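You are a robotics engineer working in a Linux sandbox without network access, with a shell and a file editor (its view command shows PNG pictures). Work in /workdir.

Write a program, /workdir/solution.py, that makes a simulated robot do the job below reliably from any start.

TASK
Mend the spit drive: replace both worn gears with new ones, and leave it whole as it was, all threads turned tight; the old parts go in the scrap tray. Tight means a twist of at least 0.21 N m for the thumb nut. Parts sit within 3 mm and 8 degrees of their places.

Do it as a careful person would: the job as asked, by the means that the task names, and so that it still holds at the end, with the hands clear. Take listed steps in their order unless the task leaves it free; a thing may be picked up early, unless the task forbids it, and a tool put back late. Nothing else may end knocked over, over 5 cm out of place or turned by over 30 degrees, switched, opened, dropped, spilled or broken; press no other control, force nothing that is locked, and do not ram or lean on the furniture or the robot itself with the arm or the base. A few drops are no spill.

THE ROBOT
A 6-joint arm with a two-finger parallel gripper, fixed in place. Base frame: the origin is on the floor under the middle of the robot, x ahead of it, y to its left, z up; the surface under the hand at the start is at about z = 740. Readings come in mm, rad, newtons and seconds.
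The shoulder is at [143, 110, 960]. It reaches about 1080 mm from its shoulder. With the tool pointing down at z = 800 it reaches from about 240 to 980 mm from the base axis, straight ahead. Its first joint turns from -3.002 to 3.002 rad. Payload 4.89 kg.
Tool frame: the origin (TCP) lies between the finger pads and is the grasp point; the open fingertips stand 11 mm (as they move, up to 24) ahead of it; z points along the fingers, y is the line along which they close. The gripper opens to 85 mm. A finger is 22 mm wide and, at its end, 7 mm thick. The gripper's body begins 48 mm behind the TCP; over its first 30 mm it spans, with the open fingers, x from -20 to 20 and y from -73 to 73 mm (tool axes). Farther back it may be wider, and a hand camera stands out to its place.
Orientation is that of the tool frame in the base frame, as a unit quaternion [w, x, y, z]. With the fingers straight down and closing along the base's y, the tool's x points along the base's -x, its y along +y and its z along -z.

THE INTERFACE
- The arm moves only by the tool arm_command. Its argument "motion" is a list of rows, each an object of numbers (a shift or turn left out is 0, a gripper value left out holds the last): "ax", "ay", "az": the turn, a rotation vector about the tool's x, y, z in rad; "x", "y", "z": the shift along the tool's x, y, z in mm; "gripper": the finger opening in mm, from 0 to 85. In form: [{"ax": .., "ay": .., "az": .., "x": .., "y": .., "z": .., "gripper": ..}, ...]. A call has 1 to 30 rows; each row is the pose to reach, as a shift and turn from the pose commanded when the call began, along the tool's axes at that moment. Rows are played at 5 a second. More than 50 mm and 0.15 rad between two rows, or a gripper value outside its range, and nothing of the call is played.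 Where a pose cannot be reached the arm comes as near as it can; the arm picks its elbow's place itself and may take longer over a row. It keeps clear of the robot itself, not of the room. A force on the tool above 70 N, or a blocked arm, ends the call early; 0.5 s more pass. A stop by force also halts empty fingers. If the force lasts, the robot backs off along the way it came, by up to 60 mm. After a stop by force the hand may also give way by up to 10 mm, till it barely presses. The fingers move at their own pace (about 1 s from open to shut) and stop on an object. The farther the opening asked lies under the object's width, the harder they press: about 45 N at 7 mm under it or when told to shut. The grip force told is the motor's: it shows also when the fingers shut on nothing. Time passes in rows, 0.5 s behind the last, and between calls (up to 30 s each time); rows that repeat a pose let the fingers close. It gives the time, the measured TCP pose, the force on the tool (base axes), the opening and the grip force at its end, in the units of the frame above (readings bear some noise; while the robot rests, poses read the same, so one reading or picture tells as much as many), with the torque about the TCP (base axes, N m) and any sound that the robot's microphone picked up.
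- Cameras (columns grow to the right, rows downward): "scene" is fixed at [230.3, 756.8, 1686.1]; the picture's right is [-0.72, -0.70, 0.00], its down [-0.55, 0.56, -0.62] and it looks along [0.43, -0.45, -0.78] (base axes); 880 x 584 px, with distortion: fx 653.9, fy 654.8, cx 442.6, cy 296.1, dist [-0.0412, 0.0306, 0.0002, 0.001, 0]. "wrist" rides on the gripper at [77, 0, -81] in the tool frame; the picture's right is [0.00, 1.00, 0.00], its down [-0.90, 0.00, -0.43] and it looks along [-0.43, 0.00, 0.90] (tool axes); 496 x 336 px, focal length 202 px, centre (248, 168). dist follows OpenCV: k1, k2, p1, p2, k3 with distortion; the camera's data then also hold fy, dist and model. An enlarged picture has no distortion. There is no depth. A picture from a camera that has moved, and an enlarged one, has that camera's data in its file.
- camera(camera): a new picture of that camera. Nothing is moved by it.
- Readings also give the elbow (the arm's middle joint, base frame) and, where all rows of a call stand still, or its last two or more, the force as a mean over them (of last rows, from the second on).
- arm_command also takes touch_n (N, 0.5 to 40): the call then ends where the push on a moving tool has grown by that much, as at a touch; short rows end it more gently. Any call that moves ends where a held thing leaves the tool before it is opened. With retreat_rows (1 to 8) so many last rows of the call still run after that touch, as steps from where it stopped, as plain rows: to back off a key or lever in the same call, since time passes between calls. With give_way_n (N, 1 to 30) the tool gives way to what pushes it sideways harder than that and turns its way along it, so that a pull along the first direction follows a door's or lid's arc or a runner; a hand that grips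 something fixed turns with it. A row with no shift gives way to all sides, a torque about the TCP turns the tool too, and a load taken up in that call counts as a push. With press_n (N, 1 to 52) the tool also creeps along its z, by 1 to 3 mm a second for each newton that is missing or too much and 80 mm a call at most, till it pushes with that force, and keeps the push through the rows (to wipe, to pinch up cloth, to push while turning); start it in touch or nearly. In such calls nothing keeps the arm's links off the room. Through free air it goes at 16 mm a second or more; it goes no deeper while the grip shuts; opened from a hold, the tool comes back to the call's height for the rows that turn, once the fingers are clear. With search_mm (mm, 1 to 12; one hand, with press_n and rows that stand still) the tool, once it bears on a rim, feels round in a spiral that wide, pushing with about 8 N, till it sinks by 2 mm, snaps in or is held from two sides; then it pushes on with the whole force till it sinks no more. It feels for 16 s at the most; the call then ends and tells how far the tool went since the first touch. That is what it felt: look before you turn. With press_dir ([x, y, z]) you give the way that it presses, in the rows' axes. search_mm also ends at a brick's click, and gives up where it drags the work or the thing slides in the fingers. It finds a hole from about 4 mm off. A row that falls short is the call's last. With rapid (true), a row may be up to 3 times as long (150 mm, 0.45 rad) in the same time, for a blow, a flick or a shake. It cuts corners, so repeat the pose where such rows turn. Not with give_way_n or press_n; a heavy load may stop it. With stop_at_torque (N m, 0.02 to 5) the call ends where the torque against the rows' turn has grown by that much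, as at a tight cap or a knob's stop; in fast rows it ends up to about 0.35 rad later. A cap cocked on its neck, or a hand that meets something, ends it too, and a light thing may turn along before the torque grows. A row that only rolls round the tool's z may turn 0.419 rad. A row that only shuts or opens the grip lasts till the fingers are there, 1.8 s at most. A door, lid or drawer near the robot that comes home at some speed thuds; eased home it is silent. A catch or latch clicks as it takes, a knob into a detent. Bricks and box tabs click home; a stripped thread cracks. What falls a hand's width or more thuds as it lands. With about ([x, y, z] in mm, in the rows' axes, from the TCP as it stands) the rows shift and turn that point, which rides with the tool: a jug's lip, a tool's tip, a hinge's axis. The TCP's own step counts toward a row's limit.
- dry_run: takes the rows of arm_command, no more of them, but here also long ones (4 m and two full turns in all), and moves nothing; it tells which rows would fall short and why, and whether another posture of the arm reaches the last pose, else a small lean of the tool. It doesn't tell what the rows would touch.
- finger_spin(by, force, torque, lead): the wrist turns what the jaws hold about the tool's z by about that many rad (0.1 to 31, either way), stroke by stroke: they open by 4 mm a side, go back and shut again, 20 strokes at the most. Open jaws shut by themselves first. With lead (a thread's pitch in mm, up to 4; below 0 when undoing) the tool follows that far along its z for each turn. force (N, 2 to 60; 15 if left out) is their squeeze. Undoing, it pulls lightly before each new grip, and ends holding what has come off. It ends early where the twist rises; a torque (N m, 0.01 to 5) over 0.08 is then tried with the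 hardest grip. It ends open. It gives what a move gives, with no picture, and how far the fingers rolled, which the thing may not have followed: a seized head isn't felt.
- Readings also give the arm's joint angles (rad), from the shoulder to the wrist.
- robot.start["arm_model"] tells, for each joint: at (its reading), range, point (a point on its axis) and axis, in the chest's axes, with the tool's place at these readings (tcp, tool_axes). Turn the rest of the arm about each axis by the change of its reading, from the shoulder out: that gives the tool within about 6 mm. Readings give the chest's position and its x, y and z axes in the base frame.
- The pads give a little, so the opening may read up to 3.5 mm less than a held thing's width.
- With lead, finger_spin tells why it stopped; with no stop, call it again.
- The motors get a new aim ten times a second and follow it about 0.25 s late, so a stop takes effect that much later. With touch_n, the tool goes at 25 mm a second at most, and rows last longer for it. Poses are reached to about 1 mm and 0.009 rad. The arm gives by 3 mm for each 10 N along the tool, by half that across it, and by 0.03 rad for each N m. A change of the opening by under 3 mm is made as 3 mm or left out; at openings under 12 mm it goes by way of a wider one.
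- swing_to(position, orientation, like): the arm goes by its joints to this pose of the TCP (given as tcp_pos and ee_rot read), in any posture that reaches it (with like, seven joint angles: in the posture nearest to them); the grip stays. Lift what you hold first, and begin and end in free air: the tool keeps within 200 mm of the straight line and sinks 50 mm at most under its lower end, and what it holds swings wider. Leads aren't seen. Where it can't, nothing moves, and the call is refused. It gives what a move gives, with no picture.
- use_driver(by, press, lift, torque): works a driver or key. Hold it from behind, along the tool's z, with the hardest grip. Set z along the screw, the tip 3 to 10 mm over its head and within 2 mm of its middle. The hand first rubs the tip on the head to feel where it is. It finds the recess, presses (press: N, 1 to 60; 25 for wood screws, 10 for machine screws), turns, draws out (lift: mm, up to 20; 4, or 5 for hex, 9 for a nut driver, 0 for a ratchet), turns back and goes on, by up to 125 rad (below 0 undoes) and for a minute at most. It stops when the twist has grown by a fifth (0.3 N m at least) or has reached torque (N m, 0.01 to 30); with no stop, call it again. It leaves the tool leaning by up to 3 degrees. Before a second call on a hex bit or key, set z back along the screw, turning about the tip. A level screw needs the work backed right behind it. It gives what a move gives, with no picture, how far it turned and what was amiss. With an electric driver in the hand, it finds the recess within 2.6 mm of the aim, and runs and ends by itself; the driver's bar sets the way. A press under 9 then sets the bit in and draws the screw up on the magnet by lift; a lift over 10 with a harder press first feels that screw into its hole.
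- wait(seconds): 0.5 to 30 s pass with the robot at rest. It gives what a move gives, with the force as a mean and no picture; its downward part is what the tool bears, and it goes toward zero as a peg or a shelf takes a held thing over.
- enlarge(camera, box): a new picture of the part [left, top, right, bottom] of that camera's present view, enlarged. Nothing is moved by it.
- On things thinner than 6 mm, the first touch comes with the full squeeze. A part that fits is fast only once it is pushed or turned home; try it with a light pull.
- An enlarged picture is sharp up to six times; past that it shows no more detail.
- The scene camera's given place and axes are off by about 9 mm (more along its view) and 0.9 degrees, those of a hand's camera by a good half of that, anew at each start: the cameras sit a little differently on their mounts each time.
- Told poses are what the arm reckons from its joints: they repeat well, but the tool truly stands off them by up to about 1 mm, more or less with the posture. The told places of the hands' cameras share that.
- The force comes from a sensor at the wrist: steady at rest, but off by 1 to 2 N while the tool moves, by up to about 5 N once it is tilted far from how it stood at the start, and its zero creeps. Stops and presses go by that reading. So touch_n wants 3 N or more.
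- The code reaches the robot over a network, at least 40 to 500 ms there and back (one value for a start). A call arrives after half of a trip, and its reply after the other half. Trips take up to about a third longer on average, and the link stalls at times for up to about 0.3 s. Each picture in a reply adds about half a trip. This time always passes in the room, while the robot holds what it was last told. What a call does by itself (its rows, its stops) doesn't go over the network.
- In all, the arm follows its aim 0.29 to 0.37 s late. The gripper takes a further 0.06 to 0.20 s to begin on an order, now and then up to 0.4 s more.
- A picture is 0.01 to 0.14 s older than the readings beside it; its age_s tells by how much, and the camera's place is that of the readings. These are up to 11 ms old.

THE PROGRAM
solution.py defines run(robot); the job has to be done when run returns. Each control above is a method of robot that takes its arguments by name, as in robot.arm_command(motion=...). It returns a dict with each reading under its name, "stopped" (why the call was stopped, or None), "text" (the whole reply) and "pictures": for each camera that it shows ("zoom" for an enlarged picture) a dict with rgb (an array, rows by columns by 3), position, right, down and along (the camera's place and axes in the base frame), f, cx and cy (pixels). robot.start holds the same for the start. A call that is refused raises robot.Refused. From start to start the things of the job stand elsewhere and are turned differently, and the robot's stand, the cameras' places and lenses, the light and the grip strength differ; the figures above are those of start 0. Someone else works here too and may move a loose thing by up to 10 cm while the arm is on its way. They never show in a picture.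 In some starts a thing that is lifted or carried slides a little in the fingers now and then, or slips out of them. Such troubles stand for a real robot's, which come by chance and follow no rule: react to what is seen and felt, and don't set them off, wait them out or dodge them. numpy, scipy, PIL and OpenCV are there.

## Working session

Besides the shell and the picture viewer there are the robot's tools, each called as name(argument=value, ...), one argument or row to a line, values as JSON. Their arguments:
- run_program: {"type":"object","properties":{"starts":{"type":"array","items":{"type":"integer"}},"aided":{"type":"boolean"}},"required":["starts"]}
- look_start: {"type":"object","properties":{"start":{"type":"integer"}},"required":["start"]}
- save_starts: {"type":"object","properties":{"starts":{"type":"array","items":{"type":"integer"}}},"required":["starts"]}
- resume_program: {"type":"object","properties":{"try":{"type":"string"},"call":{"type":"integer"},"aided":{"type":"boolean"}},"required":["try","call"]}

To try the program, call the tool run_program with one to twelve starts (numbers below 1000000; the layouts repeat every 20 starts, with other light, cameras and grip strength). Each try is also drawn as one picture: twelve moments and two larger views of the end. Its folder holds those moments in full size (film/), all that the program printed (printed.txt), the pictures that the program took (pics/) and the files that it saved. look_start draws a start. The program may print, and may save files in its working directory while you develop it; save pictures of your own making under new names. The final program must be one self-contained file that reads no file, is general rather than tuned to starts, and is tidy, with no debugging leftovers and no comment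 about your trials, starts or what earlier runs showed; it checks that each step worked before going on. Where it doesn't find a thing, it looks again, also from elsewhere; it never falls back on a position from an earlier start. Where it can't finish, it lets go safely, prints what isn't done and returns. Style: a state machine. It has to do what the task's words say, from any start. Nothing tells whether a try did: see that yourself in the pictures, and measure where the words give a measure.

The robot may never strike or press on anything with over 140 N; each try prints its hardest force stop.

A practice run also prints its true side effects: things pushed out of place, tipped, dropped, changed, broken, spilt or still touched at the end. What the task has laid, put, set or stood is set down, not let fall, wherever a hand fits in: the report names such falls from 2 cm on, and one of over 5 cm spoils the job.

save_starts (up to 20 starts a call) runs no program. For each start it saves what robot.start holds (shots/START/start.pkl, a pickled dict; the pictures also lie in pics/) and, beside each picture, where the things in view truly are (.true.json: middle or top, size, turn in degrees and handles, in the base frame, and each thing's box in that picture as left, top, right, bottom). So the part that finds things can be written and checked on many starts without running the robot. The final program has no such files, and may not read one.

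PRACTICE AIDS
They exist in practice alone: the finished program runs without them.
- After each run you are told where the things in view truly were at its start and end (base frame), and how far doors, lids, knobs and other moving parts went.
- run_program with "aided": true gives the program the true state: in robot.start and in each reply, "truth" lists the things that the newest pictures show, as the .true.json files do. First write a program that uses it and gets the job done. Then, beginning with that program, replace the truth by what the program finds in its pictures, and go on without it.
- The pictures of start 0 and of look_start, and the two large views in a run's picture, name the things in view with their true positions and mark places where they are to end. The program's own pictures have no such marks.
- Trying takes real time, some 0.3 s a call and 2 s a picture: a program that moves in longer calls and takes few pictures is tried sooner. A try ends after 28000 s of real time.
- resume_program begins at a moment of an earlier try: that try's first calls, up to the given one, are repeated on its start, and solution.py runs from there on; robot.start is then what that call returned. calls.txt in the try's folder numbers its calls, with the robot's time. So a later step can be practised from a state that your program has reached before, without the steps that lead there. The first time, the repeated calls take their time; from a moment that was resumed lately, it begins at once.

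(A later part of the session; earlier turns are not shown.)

```bash
cd /workdir; cat src/a_geo.py src/b_parts.py
```

```text
"""Mend the spit drive: open it, swap both worn idler gears for new ones, close it again.

Lengths are in mm and angles in degrees unless a name says otherwise. Parts are found by
fitting edge models to the pictures; the job itself is the state machine in class Job.
"""
import functools
import itertools
from dataclasses import dataclass, field
from enum import Enum

import cv2
import numpy as np
from scipy.optimize import least_squares
from scipy.spatial.transform import Rotation


class Setback(Exception):
    """A step did not work; its state is begun afresh."""


# ---------------------------------------------------------------------------- geometry

UP = np.array([0.0, 0.0, 1.0])


class Pose:
    """A rigid placement: origin p and rotation matrix R."""

    def __init__(self, p=(0, 0, 0), R=np.eye(3)):
        self.p, self.R = np.array(p, float), np.array(R, float)

    def __call__(self, points):
        return np.asarray(points, float) @ self.R.T + self.p

    def __matmul__(self, other):
        return Pose(self(other.p), self.R @ other.R)

    def inverse(self):
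        return Pose(-self.R.T @ self.p, self.R.T)

    def shifted(self, x=0, y=0, z=0):
        return Pose(self.p + (x, y, z), self.R)

    def at_height(self, z):
        return Pose((*self.p[:2], z), self.R)

    def nudged(self, step):
        """Shifted by step[:3] and turned about its origin by the rotation vector step[3:]."""
        return Pose(self.p + step[:3], Rotation.from_rotvec(step[3:]).as_matrix() @ self.R)

    def level(self):
        return at(*self.p, yaw=self.yaw)

    @property
    def yaw(self):
        return heading(self.R[:, 0])

    @property
    def tilt(self):
        return angle_between(self.R[2], UP)


def at(x=0, y=0, z=0, yaw=0, pitch=0, roll=0):
    return Pose((x, y, z), Rotation.from_euler("ZYX", (yaw, pitch, roll), degrees=True).as_matrix())


def angle_between(a, b):
    return np.degrees(np.arctan2(np.linalg.norm(np.cross(a, b), axis=-1), (np.multiply(a, b)).sum(axis=-1)))


def heading(vector):
    return np.degrees(np.arctan2(vector[1], vector[0]))


def wrap(angle, period=360):
    return (angle + period / 2) % period - period / 2


def apart(a, b):
    """Level distance between two poses."""
    return np.linalg.norm(a.p[:2] - b.p[:2])


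def unit(vectors):
    return vectors / np.maximum(np.linalg.norm(vectors, axis=-1, keepdims=True), 1e-9)


def turn_between(start, end):
    """The shortest rotation that takes one direction to another."""
    axis = unit(np.cross(start, end) + (1e-7, 0, 0))
    return Rotation.from_rotvec(angle_between(start, end) * axis, degrees=True).as_matrix()


def ring(radius, corners=24, x=0, y=0, phase=0):
    angles = np.radians(phase + np.arange(corners) * 360 / corners)
    return np.column_stack([x + radius * np.cos(angles), y + radius * np.sin(angles)])


def rectangle(length, width, x=0, y=0):
    return np.array([(1, 1), (-1, 1), (-1, -1), (1, -1)]) * (length / 2, width / 2) + (x, y)


def lifted(polygon, z):
    return np.column_stack([polygon, np.full(len(polygon), float(z))])


class Solid:
    """A convex body, kept as the half-spaces normals . x <= offsets."""

    def __init__(self, normals, offsets):
        self.normals, self.offsets = normals, offsets

    def placed(self, pose):
        normals = self.normals @ pose.R.T
        return Solid(normals, self.offsets + normals @ pose.p)

    def distance(self, points):
        return (points @ self.normals.T - self.offsets).max(axis=-1)

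    def hides(self, points, eye, skin=0.25):
        """For each point, whether the body lies between it and the eye."""
        depth = self.offsets - skin - points @ self.normals.T
        rate = (eye - points) @ self.normals.T
        share = depth / np.where(np.abs(rate) < 1e-9, 1e-9, rate)
        enter = np.where(rate < 0, share, 0).max(axis=1)
        leave = np.where(rate >= 0, share, 1).min(axis=1)
        return np.maximum(enter, 0) < np.minimum(leave, 1)


def prism(polygon, bottom, top):
    """The upright body over a convex, anticlockwise polygon."""
    sides = unit(np.roll(polygon, -1, axis=0) - polygon)[:, ::-1] * (1, -1)
    normals = np.vstack([lifted(sides, 0), (0, 0, 1), (0, 0, -1)])
    return Solid(normals, np.r_[(sides * polygon).sum(axis=1), top, -bottom])


def box(length, width, thick, floor, top):
    """The floor and the four walls of an open box."""
    sides = [rectangle(length, thick, y=side * (width - thick) / 2) for side in (1, -1)]
    ends = [rectangle(thick, width, x=side * (length - thick) / 2) for side in (1, -1)]
    return [prism(rectangle(length, width), 0, floor)] + [prism(wall, 0, top) for wall in sides + ends]


def placed(solids, pose):
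    return [solid.placed(pose) for solid in solids]


def clearance(points, solids):
    return min((solid.distance(points).min() for solid in solids), default=np.inf)


def disc(radius, step):
    """The level grid points within a radius."""
    ticks = np.arange(-np.ceil(radius / step), np.ceil(radius / step) + 1) * step
    points = np.stack(np.meshgrid(ticks, ticks), axis=-1).reshape(-1, 2)
    return lifted(points[np.linalg.norm(points, axis=1) <= radius + step], 0)


def outline(polygon, z, pieces=1, closed=True):
    """Samples (point, direction) along a level polygon, so many to a side."""
    corners = lifted(polygon, z)
    starts, ends = (corners, np.roll(corners, -1, axis=0)) if closed else (corners[:-1], corners[1:])
    shares = (np.arange(pieces) + 0.5) / pieces
    return np.vstack([np.hstack([starts + s * (ends - starts), unit(ends - starts)]) for s in shares])


def circle(radius, z, count=24, x=0, y=0):
    return outline(ring(radius / np.cos(np.pi / count), count, x, y), z)


def uprights(polygon, bottom, top):
    """Samples along the upright lines over some level points."""
    count = max(1, round((top - bottom) / 3.5))
    heights = bottom + (top - bottom) * (np.arange(count) + 0.5) / count
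    return np.array([(x, y, z, 0, 0, 1) for x, y in polygon for z in heights])


def moved(samples, pose):
    return np.hstack([pose(samples[:, :3]), samples[:, 3:] @ pose.R.T])


# ---------------------------------------------------------------------------- the parts

TABLE = 740                 # height of the table top, until it has been felt

# Places in the drive's frame: origin on the table under its middle, x toward the crank.
SPITS = (63, -21, -105)
PINS = (21, -63)
STUDS = (154, -154)
CRANK_SHAFT = 105
RIB = 21
GEAR_SEAT, COVER_SEAT, NUT_SEAT, THREAD_START, CRANK_SEAT = 8, 34, 37, 44, 48
PITCH = 1.15                # of the studs' thread
TRAY_FLOOR = 4
CRANK_REST = 16             # set down, the crank tips onto the end of its arm by this much


@dataclass
class Model:
    """What a thing looks like and how it is held, in a frame at the middle of its foot."""
    edges: np.ndarray           # samples (point, direction) of its edges
    probes: list                # (colour, points) that show on it
    solids: list                # its bulk
    rounds: list = ()           # (y, radius, bottom, top) of its round bodies
    period: float = 360         # the turn after which it looks the same
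    grip: tuple = (0, 0, 0)     # where the fingertips end when they hold it upright
    round: bool = False         # whether it can be gripped from any side
    holds: list = ()            # (middle, width, headings) of the ways to pinch it, the usual one first
    rests: list = ()            # (up, regrips to go, leeway) of its stable attitudes, the upright one first
    middle: np.ndarray = field(init=False)
    radius: float = field(init=False)
    surface: np.ndarray = field(init=False)     # points all over it
    surround: np.ndarray = field(init=False)    # points just outside it

    def __post_init__(self):
        points = self.edges[:, :3]
        self.middle = (points.min(axis=0) + points.max(axis=0)) / 2
        self.radius = np.linalg.norm((points - self.middle)[:, :2], axis=1).max()
        self.surface = points[::max(1, len(points) // 100)]
        ways = lifted(ring(1, 16), 0)
        self.surround = points[(points @ ways.T).argmax(axis=0)] + ways * (8 + self.radius / 10)

    @property
    def width(self):
        return self.holds[0][1]

    @property
    def heart(self):
        """The middle of the patch that has its main colour."""
        return self.probes[0][1].mean(axis=0)

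    @property
    def upright(self):
        return self.rests[0][0]

    def seen_from(self, eye):
        """The edge samples that show from a point in the model's frame, with the outlines of its round bodies."""
        edges = [self.edges]
        for y, radius, bottom, top in self.rounds:
            aside = np.degrees(np.arccos(radius / max(np.hypot(eye[0], eye[1] - y), radius)))
            flanks = [ring(radius, 1, 0, y, heading(eye[:2] - (0, y)) + side * aside)[0] for side in (1, -1)]
            edges.append(uprights(flanks, bottom, top))
        edges = np.vstack(edges)
        edges = edges[np.abs((unit(eye - edges[:, :3]) * edges[:, 3:]).sum(axis=1)) < 0.8]
        for solid in self.solids:
            edges = edges[~solid.hides(edges[:, :3], eye)]
        return edges

    def aspects(self):
        """Directions from which the thing looks different."""
        return [tipped(angle, toward) for angle in range(0, 181, 15) for toward in
                np.linspace(0, self.period, 1 + int(np.sin(np.radians(angle)) * (2.5 if self.round else 23)), endpoint=False)]

    def alike(self, a, b):
        """Whether two poses are much the same, apart from a round thing's turn about its axis."""
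        axes = [2] if self.round else [1, 2]
        return np.linalg.norm(a(self.middle) - b(self.middle)) < 6 and (a.R * b.R).sum(axis=0)[axes].min() > 0.97

    def turned(self, pose, R):
        """The pose turned about the thing's middle."""
        return Pose(pose(self.middle), R @ pose.R) @ Pose(-self.middle)

    def nearest_rest(self, pose):
        return max(self.rests, key=lambda rest: rest[0] @ pose.R[2])

    def lowest(self, pose):
        return pose(self.edges[:, :3])[:, 2].min()


def toothed(teeth, root, z):
    """Edge samples round a gear's teeth at one height."""
    flank = np.array([(root, 1.9), (root + 3.75, 1.86), (root + 6.35, 0.7)])
    next_root = at(yaw=360 / teeth)((root, -1.9, 0))[:2]
    tooth = outline(np.vstack([flank * (1, -1), flank[::-1], next_root]), z, closed=False)
    return np.vstack([moved(tooth, at(yaw=k * 360 / teeth)) for k in range(teeth)])


def tipped(angle, toward=0):
    """The direction that lies so far off z."""
    return at(yaw=toward, pitch=angle).R[:, 2]


def idler_model(colour, across):
    tooth = prism(np.array([(10, -1.9), (18, -1.9), (20.6, -0.7), (20.6, 0.7), (18, 1.9), (10, 1.9)]), 0, 10)
    edges = [toothed(12, 14.25, 10), toothed(12, 14.25, 0), uprights(ring(20.6, 12), 0, 10),
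             circle(8, 24), circle(4.2, 24, 16), circle(4.2, 0, 16)]
    between_teeth = range(15, 360, 30)
    return Model(np.vstack(edges), [(colour, lifted(np.vstack([ring(12, 12), ring(17, 12)]), 7))],
                 [prism(ring(8, 12), 9, 24), prism(ring(14.25, 12), 0, 10)]
                 + [tooth.placed(at(yaw=30 * k)) for k in range(12)],
                 rounds=[(0, 8, 10, 24)], period=30, grip=(0, 0, 12.6), round=True,
                 holds=[((0, 0, 18), 15.4, between_teeth), ((0, 0, 5), across, between_teeth)],
                 rests=[(tipped(0), 0, 51), (tipped(180), 2, 0)]
                 + [(tipped(angle, toward), regrips, 0) for angle, regrips in ((90, 1), (131, 2)) for toward in between_teeth])


def spit_model():
    return Model(np.vstack([toothed(16, 20.25, 10), circle(7.5, 45)]), [("brass", lifted(ring(16, 12), 10))],
                 [prism(ring(9, 12), 9, 43.5)], period=22.5, grip=(0, 0, 34), round=True,
                 holds=[((0, 0, 40), 17.5, (0,))])


def nut_model():
    rim, flats = ring(15.05, 12), range(15, 360, 30)
    edges = [outline(rim, 16, 3), outline(rim, 5, 3), circle(4.3, 16, 16), circle(8, 0), circle(4.3, 0, 16)]
    return Model(np.vstack(edges), [("black", lifted(ring(10, 12), 12))], [prism(rim, 5, 16), prism(ring(8, 12), 0, 6)],
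                 rounds=[(0, 14.8, 5, 16), (0, 8, 0, 5)], period=30, grip=(0, 0, 3), round=True,
                 holds=[((0, 0, 10.5), 28.8, flats)],
                 rests=[(tipped(0), 0, 25), (tipped(180), 2, 25)] + [(tipped(90, toward), 1, 12) for toward in flats])


def crank_model():
    arm = [outline(np.array(side), z, pieces, closed=False) for z in (13, 16.5) for side, pieces in
           (([(6.6, -11), (6.6, -56)], 14), ([(-6.6, -11), (-6.6, -56)], 14), ([(6.6, -56), (-6.6, -56)], 3))]
    edges = [circle(11.5, 18), circle(11.9, 0), circle(6, 0, 12), circle(6, 52.7, 12, y=-48), circle(8.9, 49.7, 20, y=-48)]
    return Model(np.vstack(edges + arm),
                 [("grey", np.vstack([lifted(ring(6, 8), 15), [(0, y, 15) for y in (-16, -20, -24)]]))],
                 [prism(ring(11.5, 12), 0, 18), prism(ring(8.9, 12, y=-48), 16, 49.7), prism(ring(6, 8, y=-48), 49, 52.7),
                  prism(rectangle(13.2, 50, y=-31), 13, 16.5)],
                 rounds=[(0, 11.9, 0, 18), (-48, 8.9, 17, 50)], grip=(0, 0, 2.6),
                 holds=[((0, 0, 8), 24, range(0, 360, 30)), ((0, -48, 36), 17.6, range(0, 360, 30))],
                 rests=[(tipped(CRANK_REST, 90), 0, 20), (tipped(90, 4), 1, 15), (tipped(90, 176), 1, 15), (tipped(147, -90), 2, 5)])


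def plate_edges(z):
    sides = outline(rectangle(340, 80.2), z, 40)
    ends = np.abs(sides[:, 4]) > 0.5
    return np.vstack([sides[~ends], sides[ends][::3], outline(rectangle(8.3, 41.4, RIB), z + 22.3, 4)])


def plate_probes(z):
    spots = [(x, y) for x in range(-150, 151, 25) for y in (-30, 30) if y > 0 or 0 < x < 80]
    return "red", lifted(np.array(spots), z)


def cover_model():
    holes = [circle(10, 3, 16, x) for x in SPITS + (CRANK_SHAFT,)] + [circle(5, 3, 12, x) for x in STUDS]
    return Model(np.vstack([plate_edges(3), outline(rectangle(340, 80.2), 0, 2)] + holes), [plate_probes(3)],
                 [prism(rectangle(10, 43, RIB), 3, 25), prism(rectangle(340, 80), 0, 3)],
                 grip=(RIB, 0, 5), holds=[((RIB, 0, 15), 10, (0, 180))], rests=[(tipped(0), 0, 10)])


def drive_model():
    """The closed drive."""
    tops = [circle(7.5, 53, 16, x) for x in SPITS] + [outline(rectangle(6.5, 6.5, x), 53, 3) for x in SPITS]
    nuts = [outline(ring(15.05, 12, x), 53, 2) for x in STUDS]
    return Model(np.vstack([plate_edges(37)] + tops + nuts),
                 [plate_probes(37), ("brass", lifted(np.vstack([ring(5.8, 4, x) for x in SPITS]), 53)),
                  ("black", lifted(np.vstack([ring(9, 4, x) for x in STUDS]), 53))],
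                 [prism(ring(15, 12, x), 37, 52.5) for x in STUDS] + [prism(rectangle(26, 70, 111, -22), 48, 101)])


def tray_model():
    rims = np.vstack([outline(rectangle(130.5, 100.5), 28, 20), outline(rectangle(126, 96), 29, 10)])
    straight = (np.abs(rims[:, 0]) < 56) | (np.abs(rims[:, 1]) < 41)
    floor = np.array([(x, y) for x in range(-48, 49, 16) for y in (-30, 30)] + [(0, 0)])
    return Model(rims[straight], [("grey", lifted(floor, 15))], [], period=180)


def leaflet_model():
    """The instruction card, which leans back toward y."""
    face = at(z=132.3, roll=63)
    paper = np.array([(x, y) for x in range(-200, 201, 50) for y in (-138, -46, 46, 138)])
    return Model(moved(outline(rectangle(421, 297), 0, 24), face), [("grey", face(lifted(paper, 0)))], [])


NEW_GEAR, WORN_GEAR, SPIT_GEAR = idler_model("white", 40.2), idler_model("brown", 36.5), spit_model()
NUT, CRANK, COVER, DRIVE = nut_model(), crank_model(), cover_model(), drive_model()
TRAY, LEAFLET = tray_model(), leaflet_model()

# The room that the larger things take up, roughly and in detail.
DRIVE_BULK = [prism(rectangle(340, 80), 0, 37), prism(rectangle(320, 22), 0, 60), prism(rectangle(390, 24), 0, 7)]
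DRIVE_DETAIL = box(340, 80, 3, 5, 34) + DRIVE_BULK[2:] + [
    prism(ring(radius, 12, x), 0, top) for places, radius, top in
    ((SPITS, 26, 18), (SPITS, 9, 53), ((CRANK_SHAFT,), 20, 18), ((CRANK_SHAFT,), 9, 48), ((CRANK_SHAFT,), 6, 58),
     (STUDS, 8, 34), (STUDS, 4, 55), (PINS, 3.5, 22)) for x in places]
GEAR_BULK = [prism(ring(21.5, 12), 0, 10), prism(ring(8.5, 8), 0, 24)]
TRAY_BULK, TRAY_DETAIL = [prism(rectangle(131, 101), 0, 30)], box(131, 101, 3, TRAY_FLOOR, 30)
LEAFLET_BULK = [prism(np.array([(-68, 0), (128, 0), (73, 268), (66, 268)]), -211, 211).placed(at(yaw=90, roll=90))]


@dataclass(eq=False)
class Part:
    """A loose thing and what is known of it."""
    name: str
    model: Model
    pose: Pose
    seat: Pose = None       # its place in the drive
    grip: Pose = None       # its pose in the tool frame, while it is held
    width: float = 0        # how wide it is where it is held
    off: bool = False       # whether it has been moved from its place in the drive
    aside: bool = False     # whether it has been laid aside
    lost: bool = False      # whether it has to be looked for
    done: bool = False      # whether it is where it has to end
```

```bash
cd /workdir; cat src/c_view.py
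```

```text
# ---------------------------------------------------------------------------- vision

FLAT = (30, 30, 0, 0, 0, 30)       # how far a fit may move x, y, z and turn about them
UPRIGHT = (30, 30, 30, 0, 0, 30)
NEARLY_FLAT = (30, 30, 1, 1, 1, 30)
FREE = (10, 10, 10, 10, 10, 20)
LOOSE = (20, 20, 20, 25, 25, 25)


@dataclass(eq=False)
class Sighting:
    pose: Pose
    fit: float      # share of the edges in view that the picture bears out
    shown: float    # share of the model's edges that are in view

    def good(self, fit=0.6, shown=0.3):
        return self.fit >= fit and self.shown >= shown

    @property
    def worth(self):
        """What it explains of the picture, less what it claims in vain."""
        return (self.fit - 0.4) * np.sqrt(self.shown)


def sample(image, pixels):
    """The image at pixels (..., 2), zero outside."""
    flat = pixels.reshape(-1, 2).astype(np.float32)
    grid = np.zeros(((len(flat) // 1024 + 1) * 1024, 2), np.float32)
    grid[:len(flat)] = flat
    values = cv2.remap(image, grid.reshape(-1, 1024, 2), None, cv2.INTER_LINEAR)
    return values.reshape(len(grid), -1)[:len(flat)].reshape(pixels.shape[:-1] + image.shape[2:])


def some(rows, count):
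    return rows[np.random.default_rng(0).permutation(len(rows))[:count]]


def alignment(doubled, along):
    """How well doubled edge directions of a picture agree with a model's, as a mean over its samples."""
    u, v = np.moveaxis(along, -1, 0)
    return (doubled[..., 0] * (u * u - v * v) + doubled[..., 1] * 2 * u * v).mean(axis=-1)


def told_pose(picture):
    axes = np.column_stack([picture["right"], picture["down"], picture["along"]])
    return Pose(picture["position"], Rotation.from_matrix(axes).as_matrix())


class View:
    """A picture with its camera. mount corrects the camera's told pose, in its own axes."""

    def __init__(self, picture, mount=Pose(), wood=None, blinds=()):
        self.told = told_pose(picture)
        self.camera = self.told @ mount
        self.focal = np.array([picture["f"], picture.get("fy", picture["f"])])
        self.centre = np.array([picture["cx"], picture["cy"]]) - 0.5
        self.dist = np.asarray(picture.get("dist", np.zeros(5)), float)
        self.size = np.array(picture["rgb"].shape[1::-1])
        self.blinds = list(blinds)      # bodies that are known to block the view
        self.tool = None                # where the hand was, if the camera rides on it
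        image = cv2.GaussianBlur(picture["rgb"].astype(np.float32), (0, 0), 0.7)
        self.slope_x = cv2.Sobel(image, cv2.CV_32F, 1, 0, scale=1 / 8)
        self.slope_y = cv2.Sobel(image, cv2.CV_32F, 0, 1, scale=1 / 8)
        red, green, blue = np.log(image + 4).transpose(2, 0, 1)
        self.tones = np.dstack([red - blue, red + blue - 2 * green, np.log(image.mean(axis=2) + 4)])
        self.wood = self.usual_wood() if wood is None else wood
        self.colours = self.sort_colours()

    def usual_wood(self):
        """Warmth, hue and lightness of the table top, the largest brown thing in the picture."""
        warmth, hue, light = self.tones.transpose(2, 0, 1)
        brown = (warmth > 0.33) & (warmth < 1.1) & (np.abs(hue) < 0.25) & (light > 4.2)
        return np.median(self.tones[brown], axis=0) if brown.any() else np.array([0.55, 0, 4.8])

    def sort_colours(self):
        warmth, hue, light = self.tones.transpose(2, 0, 1)
        warmth, hue = warmth - self.wood[0], hue - self.wood[1]
        wood = (np.abs(warmth) < 0.22) & (np.abs(hue) < 0.16) & (light > 3.9)
        shaded, lit = sorted((self.wood[2], np.median(light[wood]) if wood.mean() > 0.05 else self.wood[2]))
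        grey = (warmth < -0.22) & (np.abs(hue) < 0.3)
        masks = {"wood": wood, "grey": grey, "white": grey & (light > shaded - 0.2), "red": hue > 0.28,
                 "black": (light < lit - 0.3) & (warmth < -0.1) & (hue < 0.4),
                 "brass": (hue < -0.22) & (warmth > 0),
                 "brown": (np.abs(warmth + 0.08) < 0.2) & (np.abs(hue - 0.11) < 0.085) & (light < lit - 0.22)}
        return {name: mask.astype(np.float32) for name, mask in masks.items()}

    def project(self, points, camera=None):
        local = (camera or self.camera).inverse()(points)
        flat = local[..., :2] / np.maximum(local[..., 2:], 1)
        if self.dist.any():
            k1, k2, p1, p2, k3 = self.dist[:5]
            x, y = np.moveaxis(np.clip(flat, -1.5, 1.5), -1, 0)
            r2 = x * x + y * y
            bend = 1 + r2 * (k1 + r2 * (k2 + r2 * k3))
            flat = np.stack([x * bend + 2 * p1 * x * y + p2 * (r2 + 2 * x * x),
                             y * bend + 2 * p2 * x * y + p1 * (r2 + 2 * y * y)], axis=-1)
        return flat * self.focal + self.centre

    def grain(self, point):
        """Pixels to the millimetre at a point."""
        return self.focal[0] / max(self.camera.inverse()(point)[2], 1)

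    def shows(self, points, margin=3):
        pixels = self.project(points)
        shown = ((pixels > margin) & (pixels < self.size - 1 - margin)).all(axis=1)
        for solid in self.blinds:
            shown &= ~solid.hides(points, self.camera.p)
        return shown

    def has(self, colour, points):
        return sample(self.colours[colour], self.project(points))

    def visible(self, model, pose):
        """The model's edge samples that the picture has to show at a pose."""
        edges = model.seen_from(pose.inverse()(self.camera.p))
        return edges[self.shows(pose(edges[:, :3]))]

    def match(self, model, pose, reach):
        """Pairs the model's visible edge samples with picture edges at most reach pixels off.

        Gives the samples' points, the edges' normals, the pixels found and the number in view.
        """
        edges = self.visible(model, pose)
        if not len(edges):
            return np.zeros((0, 3)), np.zeros((0, 2)), np.zeros((0, 2)), 0
        pixels = self.project(pose(edges[:, :3]))
        along = unit(self.project(pose(edges[:, :3] + 0.1 * edges[:, 3:])) - pixels)
        normals = along[:, ::-1] * (1, -1)
        steps = np.arange(-np.ceil(reach) - 1, np.ceil(reach) + 2)
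        probes = pixels[:, None] + steps[:, None] * normals[:, None]
        slopes = np.stack([sample(self.slope_x, probes), sample(self.slope_y, probes)], axis=-1)
        across = np.linalg.norm(np.einsum("nscd,nd->nsc", slopes, normals), axis=-1)
        lengthwise = np.linalg.norm(np.einsum("nscd,nd->nsc", slopes, along), axis=-1)
        before, middle, after = across[:, :-2], across[:, 1:-1], across[:, 2:]
        peak = (middle >= before) & (middle > after) & (middle > 4) & (middle > 1.5 * lengthwise[:, 1:-1])
        worth = peak * middle / (middle + 15) * np.exp(-(steps[1:-1] / reach) ** 2)
        best = (np.arange(len(edges)), worth.argmax(axis=1))
        bend = np.minimum((before - 2 * middle + after)[best], -1e-6)
        offsets = steps[1:-1][best[1]] + 0.5 * (before - after)[best] / bend
        hit = worth[best] > 0
        return edges[hit, :3], normals[hit], (pixels + offsets[:, None] * normals)[hit], len(edges)

    def edge_directions(self, blur):
        """Per pixel, the doubled direction of the edges nearby; shorter where they are faint or mixed."""
        xx, yy, xy = (cv2.GaussianBlur((a * b).sum(axis=2), (0, 0), blur) for a, b in
                      ((self.slope_x,) * 2, (self.slope_y,) * 2, (self.slope_x, self.slope_y)))
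        return np.dstack([yy - xx, -2 * xy]) / (xx + yy + 40)[..., None]

    def colour_agreement(self, model, pose, shifts):
        """How well the model's colours show on it, and its main colour does not show round it."""
        if not model.probes:
            return np.ones(len(shifts))
        on = np.mean([self.has(colour, shifts[:, None] + pose(points)).mean(axis=1) for colour, points in model.probes], axis=0)
        return on - 0.6 * self.has(model.probes[0][0], shifts[:, None] + pose(model.surround)).mean(axis=1)

    def search(self, model, around, span, step, swing=180, keep=3):
        """The likeliest poses on a level grid about a pose, turned by up to swing either way."""
        shifts = disc(span, step)
        if model.probes:
            colour, points = model.probes[0]
            core = around(lifted(ring(9, 6), points[:, 2].mean()))
            shifts = shifts[self.has(colour, shifts[:, None] + core).mean(axis=1) > 0.15]
        if not len(shifts):
            return []
        directions = self.edge_directions(max(0.8, 0.45 * step * self.grain(around.p)))
        swing, notch = min(swing, model.period / 2), np.degrees(1.2 * step / model.radius)
        found = []
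        for turn in np.linspace(-swing, swing, 1 + 2 * int(np.ceil(swing / notch))):
            pose = Pose(around.p, at(yaw=turn).R @ around.R)
            agreement = self.colour_agreement(model, pose, shifts)
            likely = np.argsort(-agreement)[:800]
            likely = likely[agreement[likely] > 0.25]
            edges = some(self.visible(model, pose) if span < 30 else model.edges, 140)
            if not len(likely) or not len(edges):
                continue
            points = shifts[likely, None] + pose(edges[:, :3])
            pixels = self.project(points)
            along = unit(self.project(points + 0.1 * edges[:, 3:] @ pose.R.T) - pixels)
            scores = alignment(sample(directions, pixels), along) + agreement[likely]
            found += [(scores[i], pose, shifts[likely[i]]) for i in np.argsort(-scores)[:40 * keep]]
        best = []
        for _, pose, shift in sorted(found, key=lambda entry: -entry[0]):
            if all(np.linalg.norm(pose.p + shift - other.p) > max(2.5 * step, min(0.2 * span, model.radius)) for other in best):
                best.append(pose.shifted(*shift))
            if len(best) == keep:
                break
        return best

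    def search_attitudes(self, model, point, span, keep=24):
        """The likeliest poses, any way up, of a thing whose heart lies within span of the line of sight to a point."""
        step = 1.2 + model.radius / 30
        facing, distance = turn_between(UP, self.camera.p - point), np.linalg.norm(self.camera.p - point)
        shifts = disc(span, step) @ facing.T
        slides = self.project(point + shifts) - self.project(point)
        directions = self.edge_directions(max(0.8, 0.45 * step * self.grain(point)))
        (colour, probes), found = model.probes[0], []
        tint = cv2.GaussianBlur(self.colours[colour], (0, 0), max(0.8, self.grain(point)))
        spins = [facing @ at(yaw=spin).R for spin in np.arange(0, 360, np.degrees(1.5 * step / model.radius))]
        for way in model.aspects():
            edges = model.seen_from(model.middle + distance * way)
            count, edges, turned = len(edges), some(edges, 90), turn_between(way, UP)
            for spin in spins:
                pose = Pose(point, spin @ turned) @ Pose(-model.heart)
                agreement = sample(tint, slides[:, None] + self.project(pose(probes))).mean(axis=1)
                likely = np.argsort(-agreement)[:150]
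                likely = likely[agreement[likely] > 0.3]
                if len(likely):
                    pixels = self.project(pose(edges[:, :3]))
                    along = unit(self.project(pose(edges[:, :3] + 0.1 * edges[:, 3:])) - pixels)
                    scores = alignment(sample(directions, slides[likely, None] + pixels), along) * np.sqrt(count / 150)
                    scores += 0.3 * agreement[likely]
                    found.append((scores.max(), pose.shifted(*shifts[likely[scores.argmax()]])))
        best = []
        for _, pose in sorted(found, key=lambda entry: -entry[0]):
            if not any(model.alike(pose, other) for other in best):
                best.append(pose)
            if len(best) == keep:
                break
        return best

    def search_cover(self, yaw):
        """The poses of the cover, not turned round from a heading, that put its corners on those of the largest red patch."""
        patches, _ = cv2.findContours(self.colours["red"].astype(np.uint8), cv2.RETR_EXTERNAL, cv2.CHAIN_APPROX_SIMPLE)
        hull = cv2.convexHull(max(patches, key=cv2.contourArea)) if patches else []
        if len(hull) < 4:
            return []
        corners = (cv2.approxPolyN(hull, 4).reshape(-1, 2)[::-1] - self.centre) / self.focal
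        poses = []
        for first in range(4):
            _, turns, shifts, _ = cv2.solvePnPGeneric(lifted(rectangle(340, 80), 0), np.roll(corners, first, axis=0),
                                                      np.eye(3), None, flags=cv2.SOLVEPNP_IPPE)
            poses += [self.camera @ Pose(shift.ravel(), cv2.Rodrigues(turn)[0]) @ at(z=-3) for turn, shift in zip(turns, shifts)]
        return [pose for pose in poses if abs(wrap(pose.yaw - yaw)) < 90]

    def colour_shares(self, model, pose):
        """For each of the model's colours, the share of its places in view that show it."""
        shares = [self.has(colour, pose(points))[self.shows(pose(points))] for colour, points in model.probes]
        return [share.mean() for share in shares if len(share)] or [1]


def refine(views, model, start, freedom=FLAT, reach=2.0):
    """Fits the model's pose to the edges in the views, from a start up to reach mm off."""
    give = np.r_[freedom[:3], np.radians(freedom[3:])]
    free = np.flatnonzero(give)
    total = np.zeros(6)
    for scale in (1, 1, 0.6, 0.6, 0.35, 0.2, 0.2):
        pose = start.nudged(total)
        rows, errors = [np.diag(1 / give[free])], [-total[free] / give[free]]
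        for view in views:
            pixel_reach = max(2.0, scale * reach * view.grain(pose.p))
            points, normals, found, _ = view.match(model, pose, pixel_reach)
            error = ((found - view.project(pose(points))) * normals).sum(axis=1)
            weight = 0.7 / np.sqrt(1 + (error / (0.35 * pixel_reach)) ** 2) ** 2
            slopes = [((view.project(start.nudged(total + 1e-3 * np.eye(6)[k])(points))
                        - view.project(pose(points))) * normals).sum(axis=1) / 1e-3 for k in free]
            rows.append(np.column_stack(slopes) * weight[:, None])
            errors.append(error * weight)
        total[free] += np.linalg.lstsq(np.vstack(rows), np.concatenate(errors), rcond=None)[0]
    return judge(views, model, start.nudged(total))


def judge(views, model, pose, slack=0.3):
    """How well the views bear out the model's edges, to within slack mm."""
    borne_out = in_view = 0
    for view in views:
        pixel_slack = max(0.9, slack * view.grain(pose.p))
        points, normals, found, count = view.match(model, pose, 2 * pixel_slack)
        borne_out += (np.abs(((found - view.project(pose(points))) * normals).sum(axis=1)) < pixel_slack).sum()
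        in_view += count
    return Sighting(pose, borne_out / max(in_view, 1), in_view / len(model.edges) / len(views))


def sightings(view, model, around, span, step, swing=180, freedom=FLAT, keep=3):
    """Fitted poses of the model within span of a pose, with its colours in place; the best first."""
    fitted, fine = [], min(step, 1 + model.radius / 60)
    for pose in view.search(model, around, span, step, swing, keep):
        if step > 1.5 * fine:
            pose, = view.search(model, pose, 1.5 * step, fine, np.degrees(2 * step / model.radius), 1) or [pose]
        starts = [pose, anneal([view], model, pose, (1, 1, freedom[2] / 10, 2, 2, 2))] if freedom[3] else [pose]
        fitted.append(max((refine([view], model, start, freedom, 1.5 * fine) for start in starts), key=lambda seen: seen.fit))
    return sorted((seen for seen in fitted if view.colour_shares(model, seen.pose)[0] > 0.55), key=lambda seen: -seen.fit)


def distinct(model, seen, count):
    """The worthiest sightings that differ from one another."""
    best = []
    for one in sorted(seen, key=lambda one: -one.worth):
        if len(best) < count and not any(model.alike(one.pose, other.pose) for other in best):
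            best.append(one)
    return best


def anneal(views, model, start, spread):
    """Moves a rough pose to where the model's edges follow those in the views, by sampling ever more narrowly."""
    centre, chance = start(model.middle), np.random.default_rng(0)
    edges = [moved(some(view.visible(model, start), 140 // len(views)), start) for view in views]
    if not all(map(len, edges)):
        return start
    steps = chance.normal(0, np.r_[spread[:3], np.radians(spread[3:])], (400, 6))
    for blur in (1.6, 1.6, 1.1, 1.1, 0.7, 0.7):
        turns, scores = Rotation.from_rotvec(steps[:, 3:]).as_matrix().transpose(0, 2, 1), 0
        for view, samples in zip(views, edges):
            points = (samples[:, :3] - centre) @ turns + centre + steps[:, None, :3]
            pixels = view.project(points)
            along = unit(view.project(points + 0.1 * samples[:, 3:] @ turns) - pixels)
            scores += alignment(sample(view.edge_directions(max(0.8, blur * view.grain(centre))), pixels), along)
        best = steps[np.argsort(-scores)[:30]]
        steps = np.vstack([best, best[chance.integers(30, size=270)] + chance.normal(0, 0.6 / np.sqrt(30), (270, 30)) @ (best - best.mean(axis=0))])
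    return model.turned(start, Rotation.from_rotvec(best[0, 3:]).as_matrix()).shifted(*best[0, :3])


def fit_anyhow(views, model, guesses, table):
    """The best fit to two views of poses that were guessed from the first alone; rather one at rest on the table."""
    resting, loose = [], []
    for guess in guesses:
        ray = unit(guess(model.middle) - views[0].camera.p)
        settled = model.turned(guess, turn_between(guess.R @ model.nearest_rest(guess)[0], UP))
        settled = settled.shifted(*ray * (table - model.lowest(settled)) / ray[2])
        resting.append(refine(views, model, anneal(views, model, settled, (3, 3, 0, 0, 0, 6)), NEARLY_FLAT, 1.5))
        depths = [guess.shifted(*depth * ray) for depth in range(-36, 37, 3)]
        start = max(depths, key=lambda pose: judge(views[1:], model, pose, 1.2).fit)
        loose += [refine(views, model, pose, LOOSE, 2) for pose in (start, anneal(views, model, start, (2, 2, 4, 8, 8, 4)))]
    loose = [seen for seen in loose if model.lowest(seen.pose) > table - 3.5]
    return max(resting + loose, key=lambda seen: seen.worth + 0.05 * (seen in resting))


def fit_drive(view, around, span, depths):
    """The best fit of the closed drive near a pose, tried at several depths for a camera that is not yet calibrated."""
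    ray = unit(view.camera.p - around.p)
    starts = [pose for depth in depths for pose in view.search(DRIVE, around.shifted(*depth * ray), span, 2.5, 3, keep=2)]
    return max((refine([view], DRIVE, pose, (20, 20, 20, 2, 2, 3), 3) for pose in starts),
               key=lambda seen: seen.fit, default=Sighting(around, 0, 0))


def sight_drive(view, around, span):
    """The closed drive in a picture from afar, told from its reverse by the shafts' places; or None."""
    for pose in view.search(DRIVE, around, span, 6):
        ways = [fit_drive(view, pose @ at(yaw=turn), 14, range(-20, 21, 10)) for turn in (0, 180)]
        best = max(ways, key=lambda way: way.fit + np.mean(view.colour_shares(DRIVE, way.pose)))
        if best.good(0.55, 0.4) and np.mean(view.colour_shares(DRIVE, best.pose)) > 0.6:
            return best.pose
    return None


def calibrate(views, drive):
    """The wrist camera's mount and the drive's pose that best explain the views; the height is given."""
    fits = [fit_drive(view, drive, 22, range(-16, 17, 4)) for view in views]
    if not all(seen.good(0.5, 0.15) for seen in fits):
        raise Setback("the drive does not show in a close picture")
    poses = [seen.pose for seen in fits]

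    def unpack(values):
        return Pose().nudged(values[:6]), drive.nudged(np.r_[values[6:8], 0, 0, 0, values[8]])

    def errors(values):
        mount, pose = unpack(values)
        return np.concatenate([((found - view.project(pose(points), view.told @ mount)) * normals).sum(axis=1)
                               for view, (points, normals, found, _) in zip(views, matches)])

    values = np.zeros(9)
    for _ in range(3):
        matches = [view.match(DRIVE, pose, 2.5) for view, pose in zip(views, poses)]
        values = least_squares(errors, values, loss="soft_l1", f_scale=0.4, x_scale=[1] * 3 + [0.005] * 3 + [1, 1, 0.005]).x
        mount, pose = unpack(values)
        poses = [pose] * len(views)
        for view in views:
            view.camera = view.told @ mount
    if np.median(np.abs(errors(values))) > 0.7:
        raise Setback("the pictures of the drive do not agree")
    return mount, pose
```

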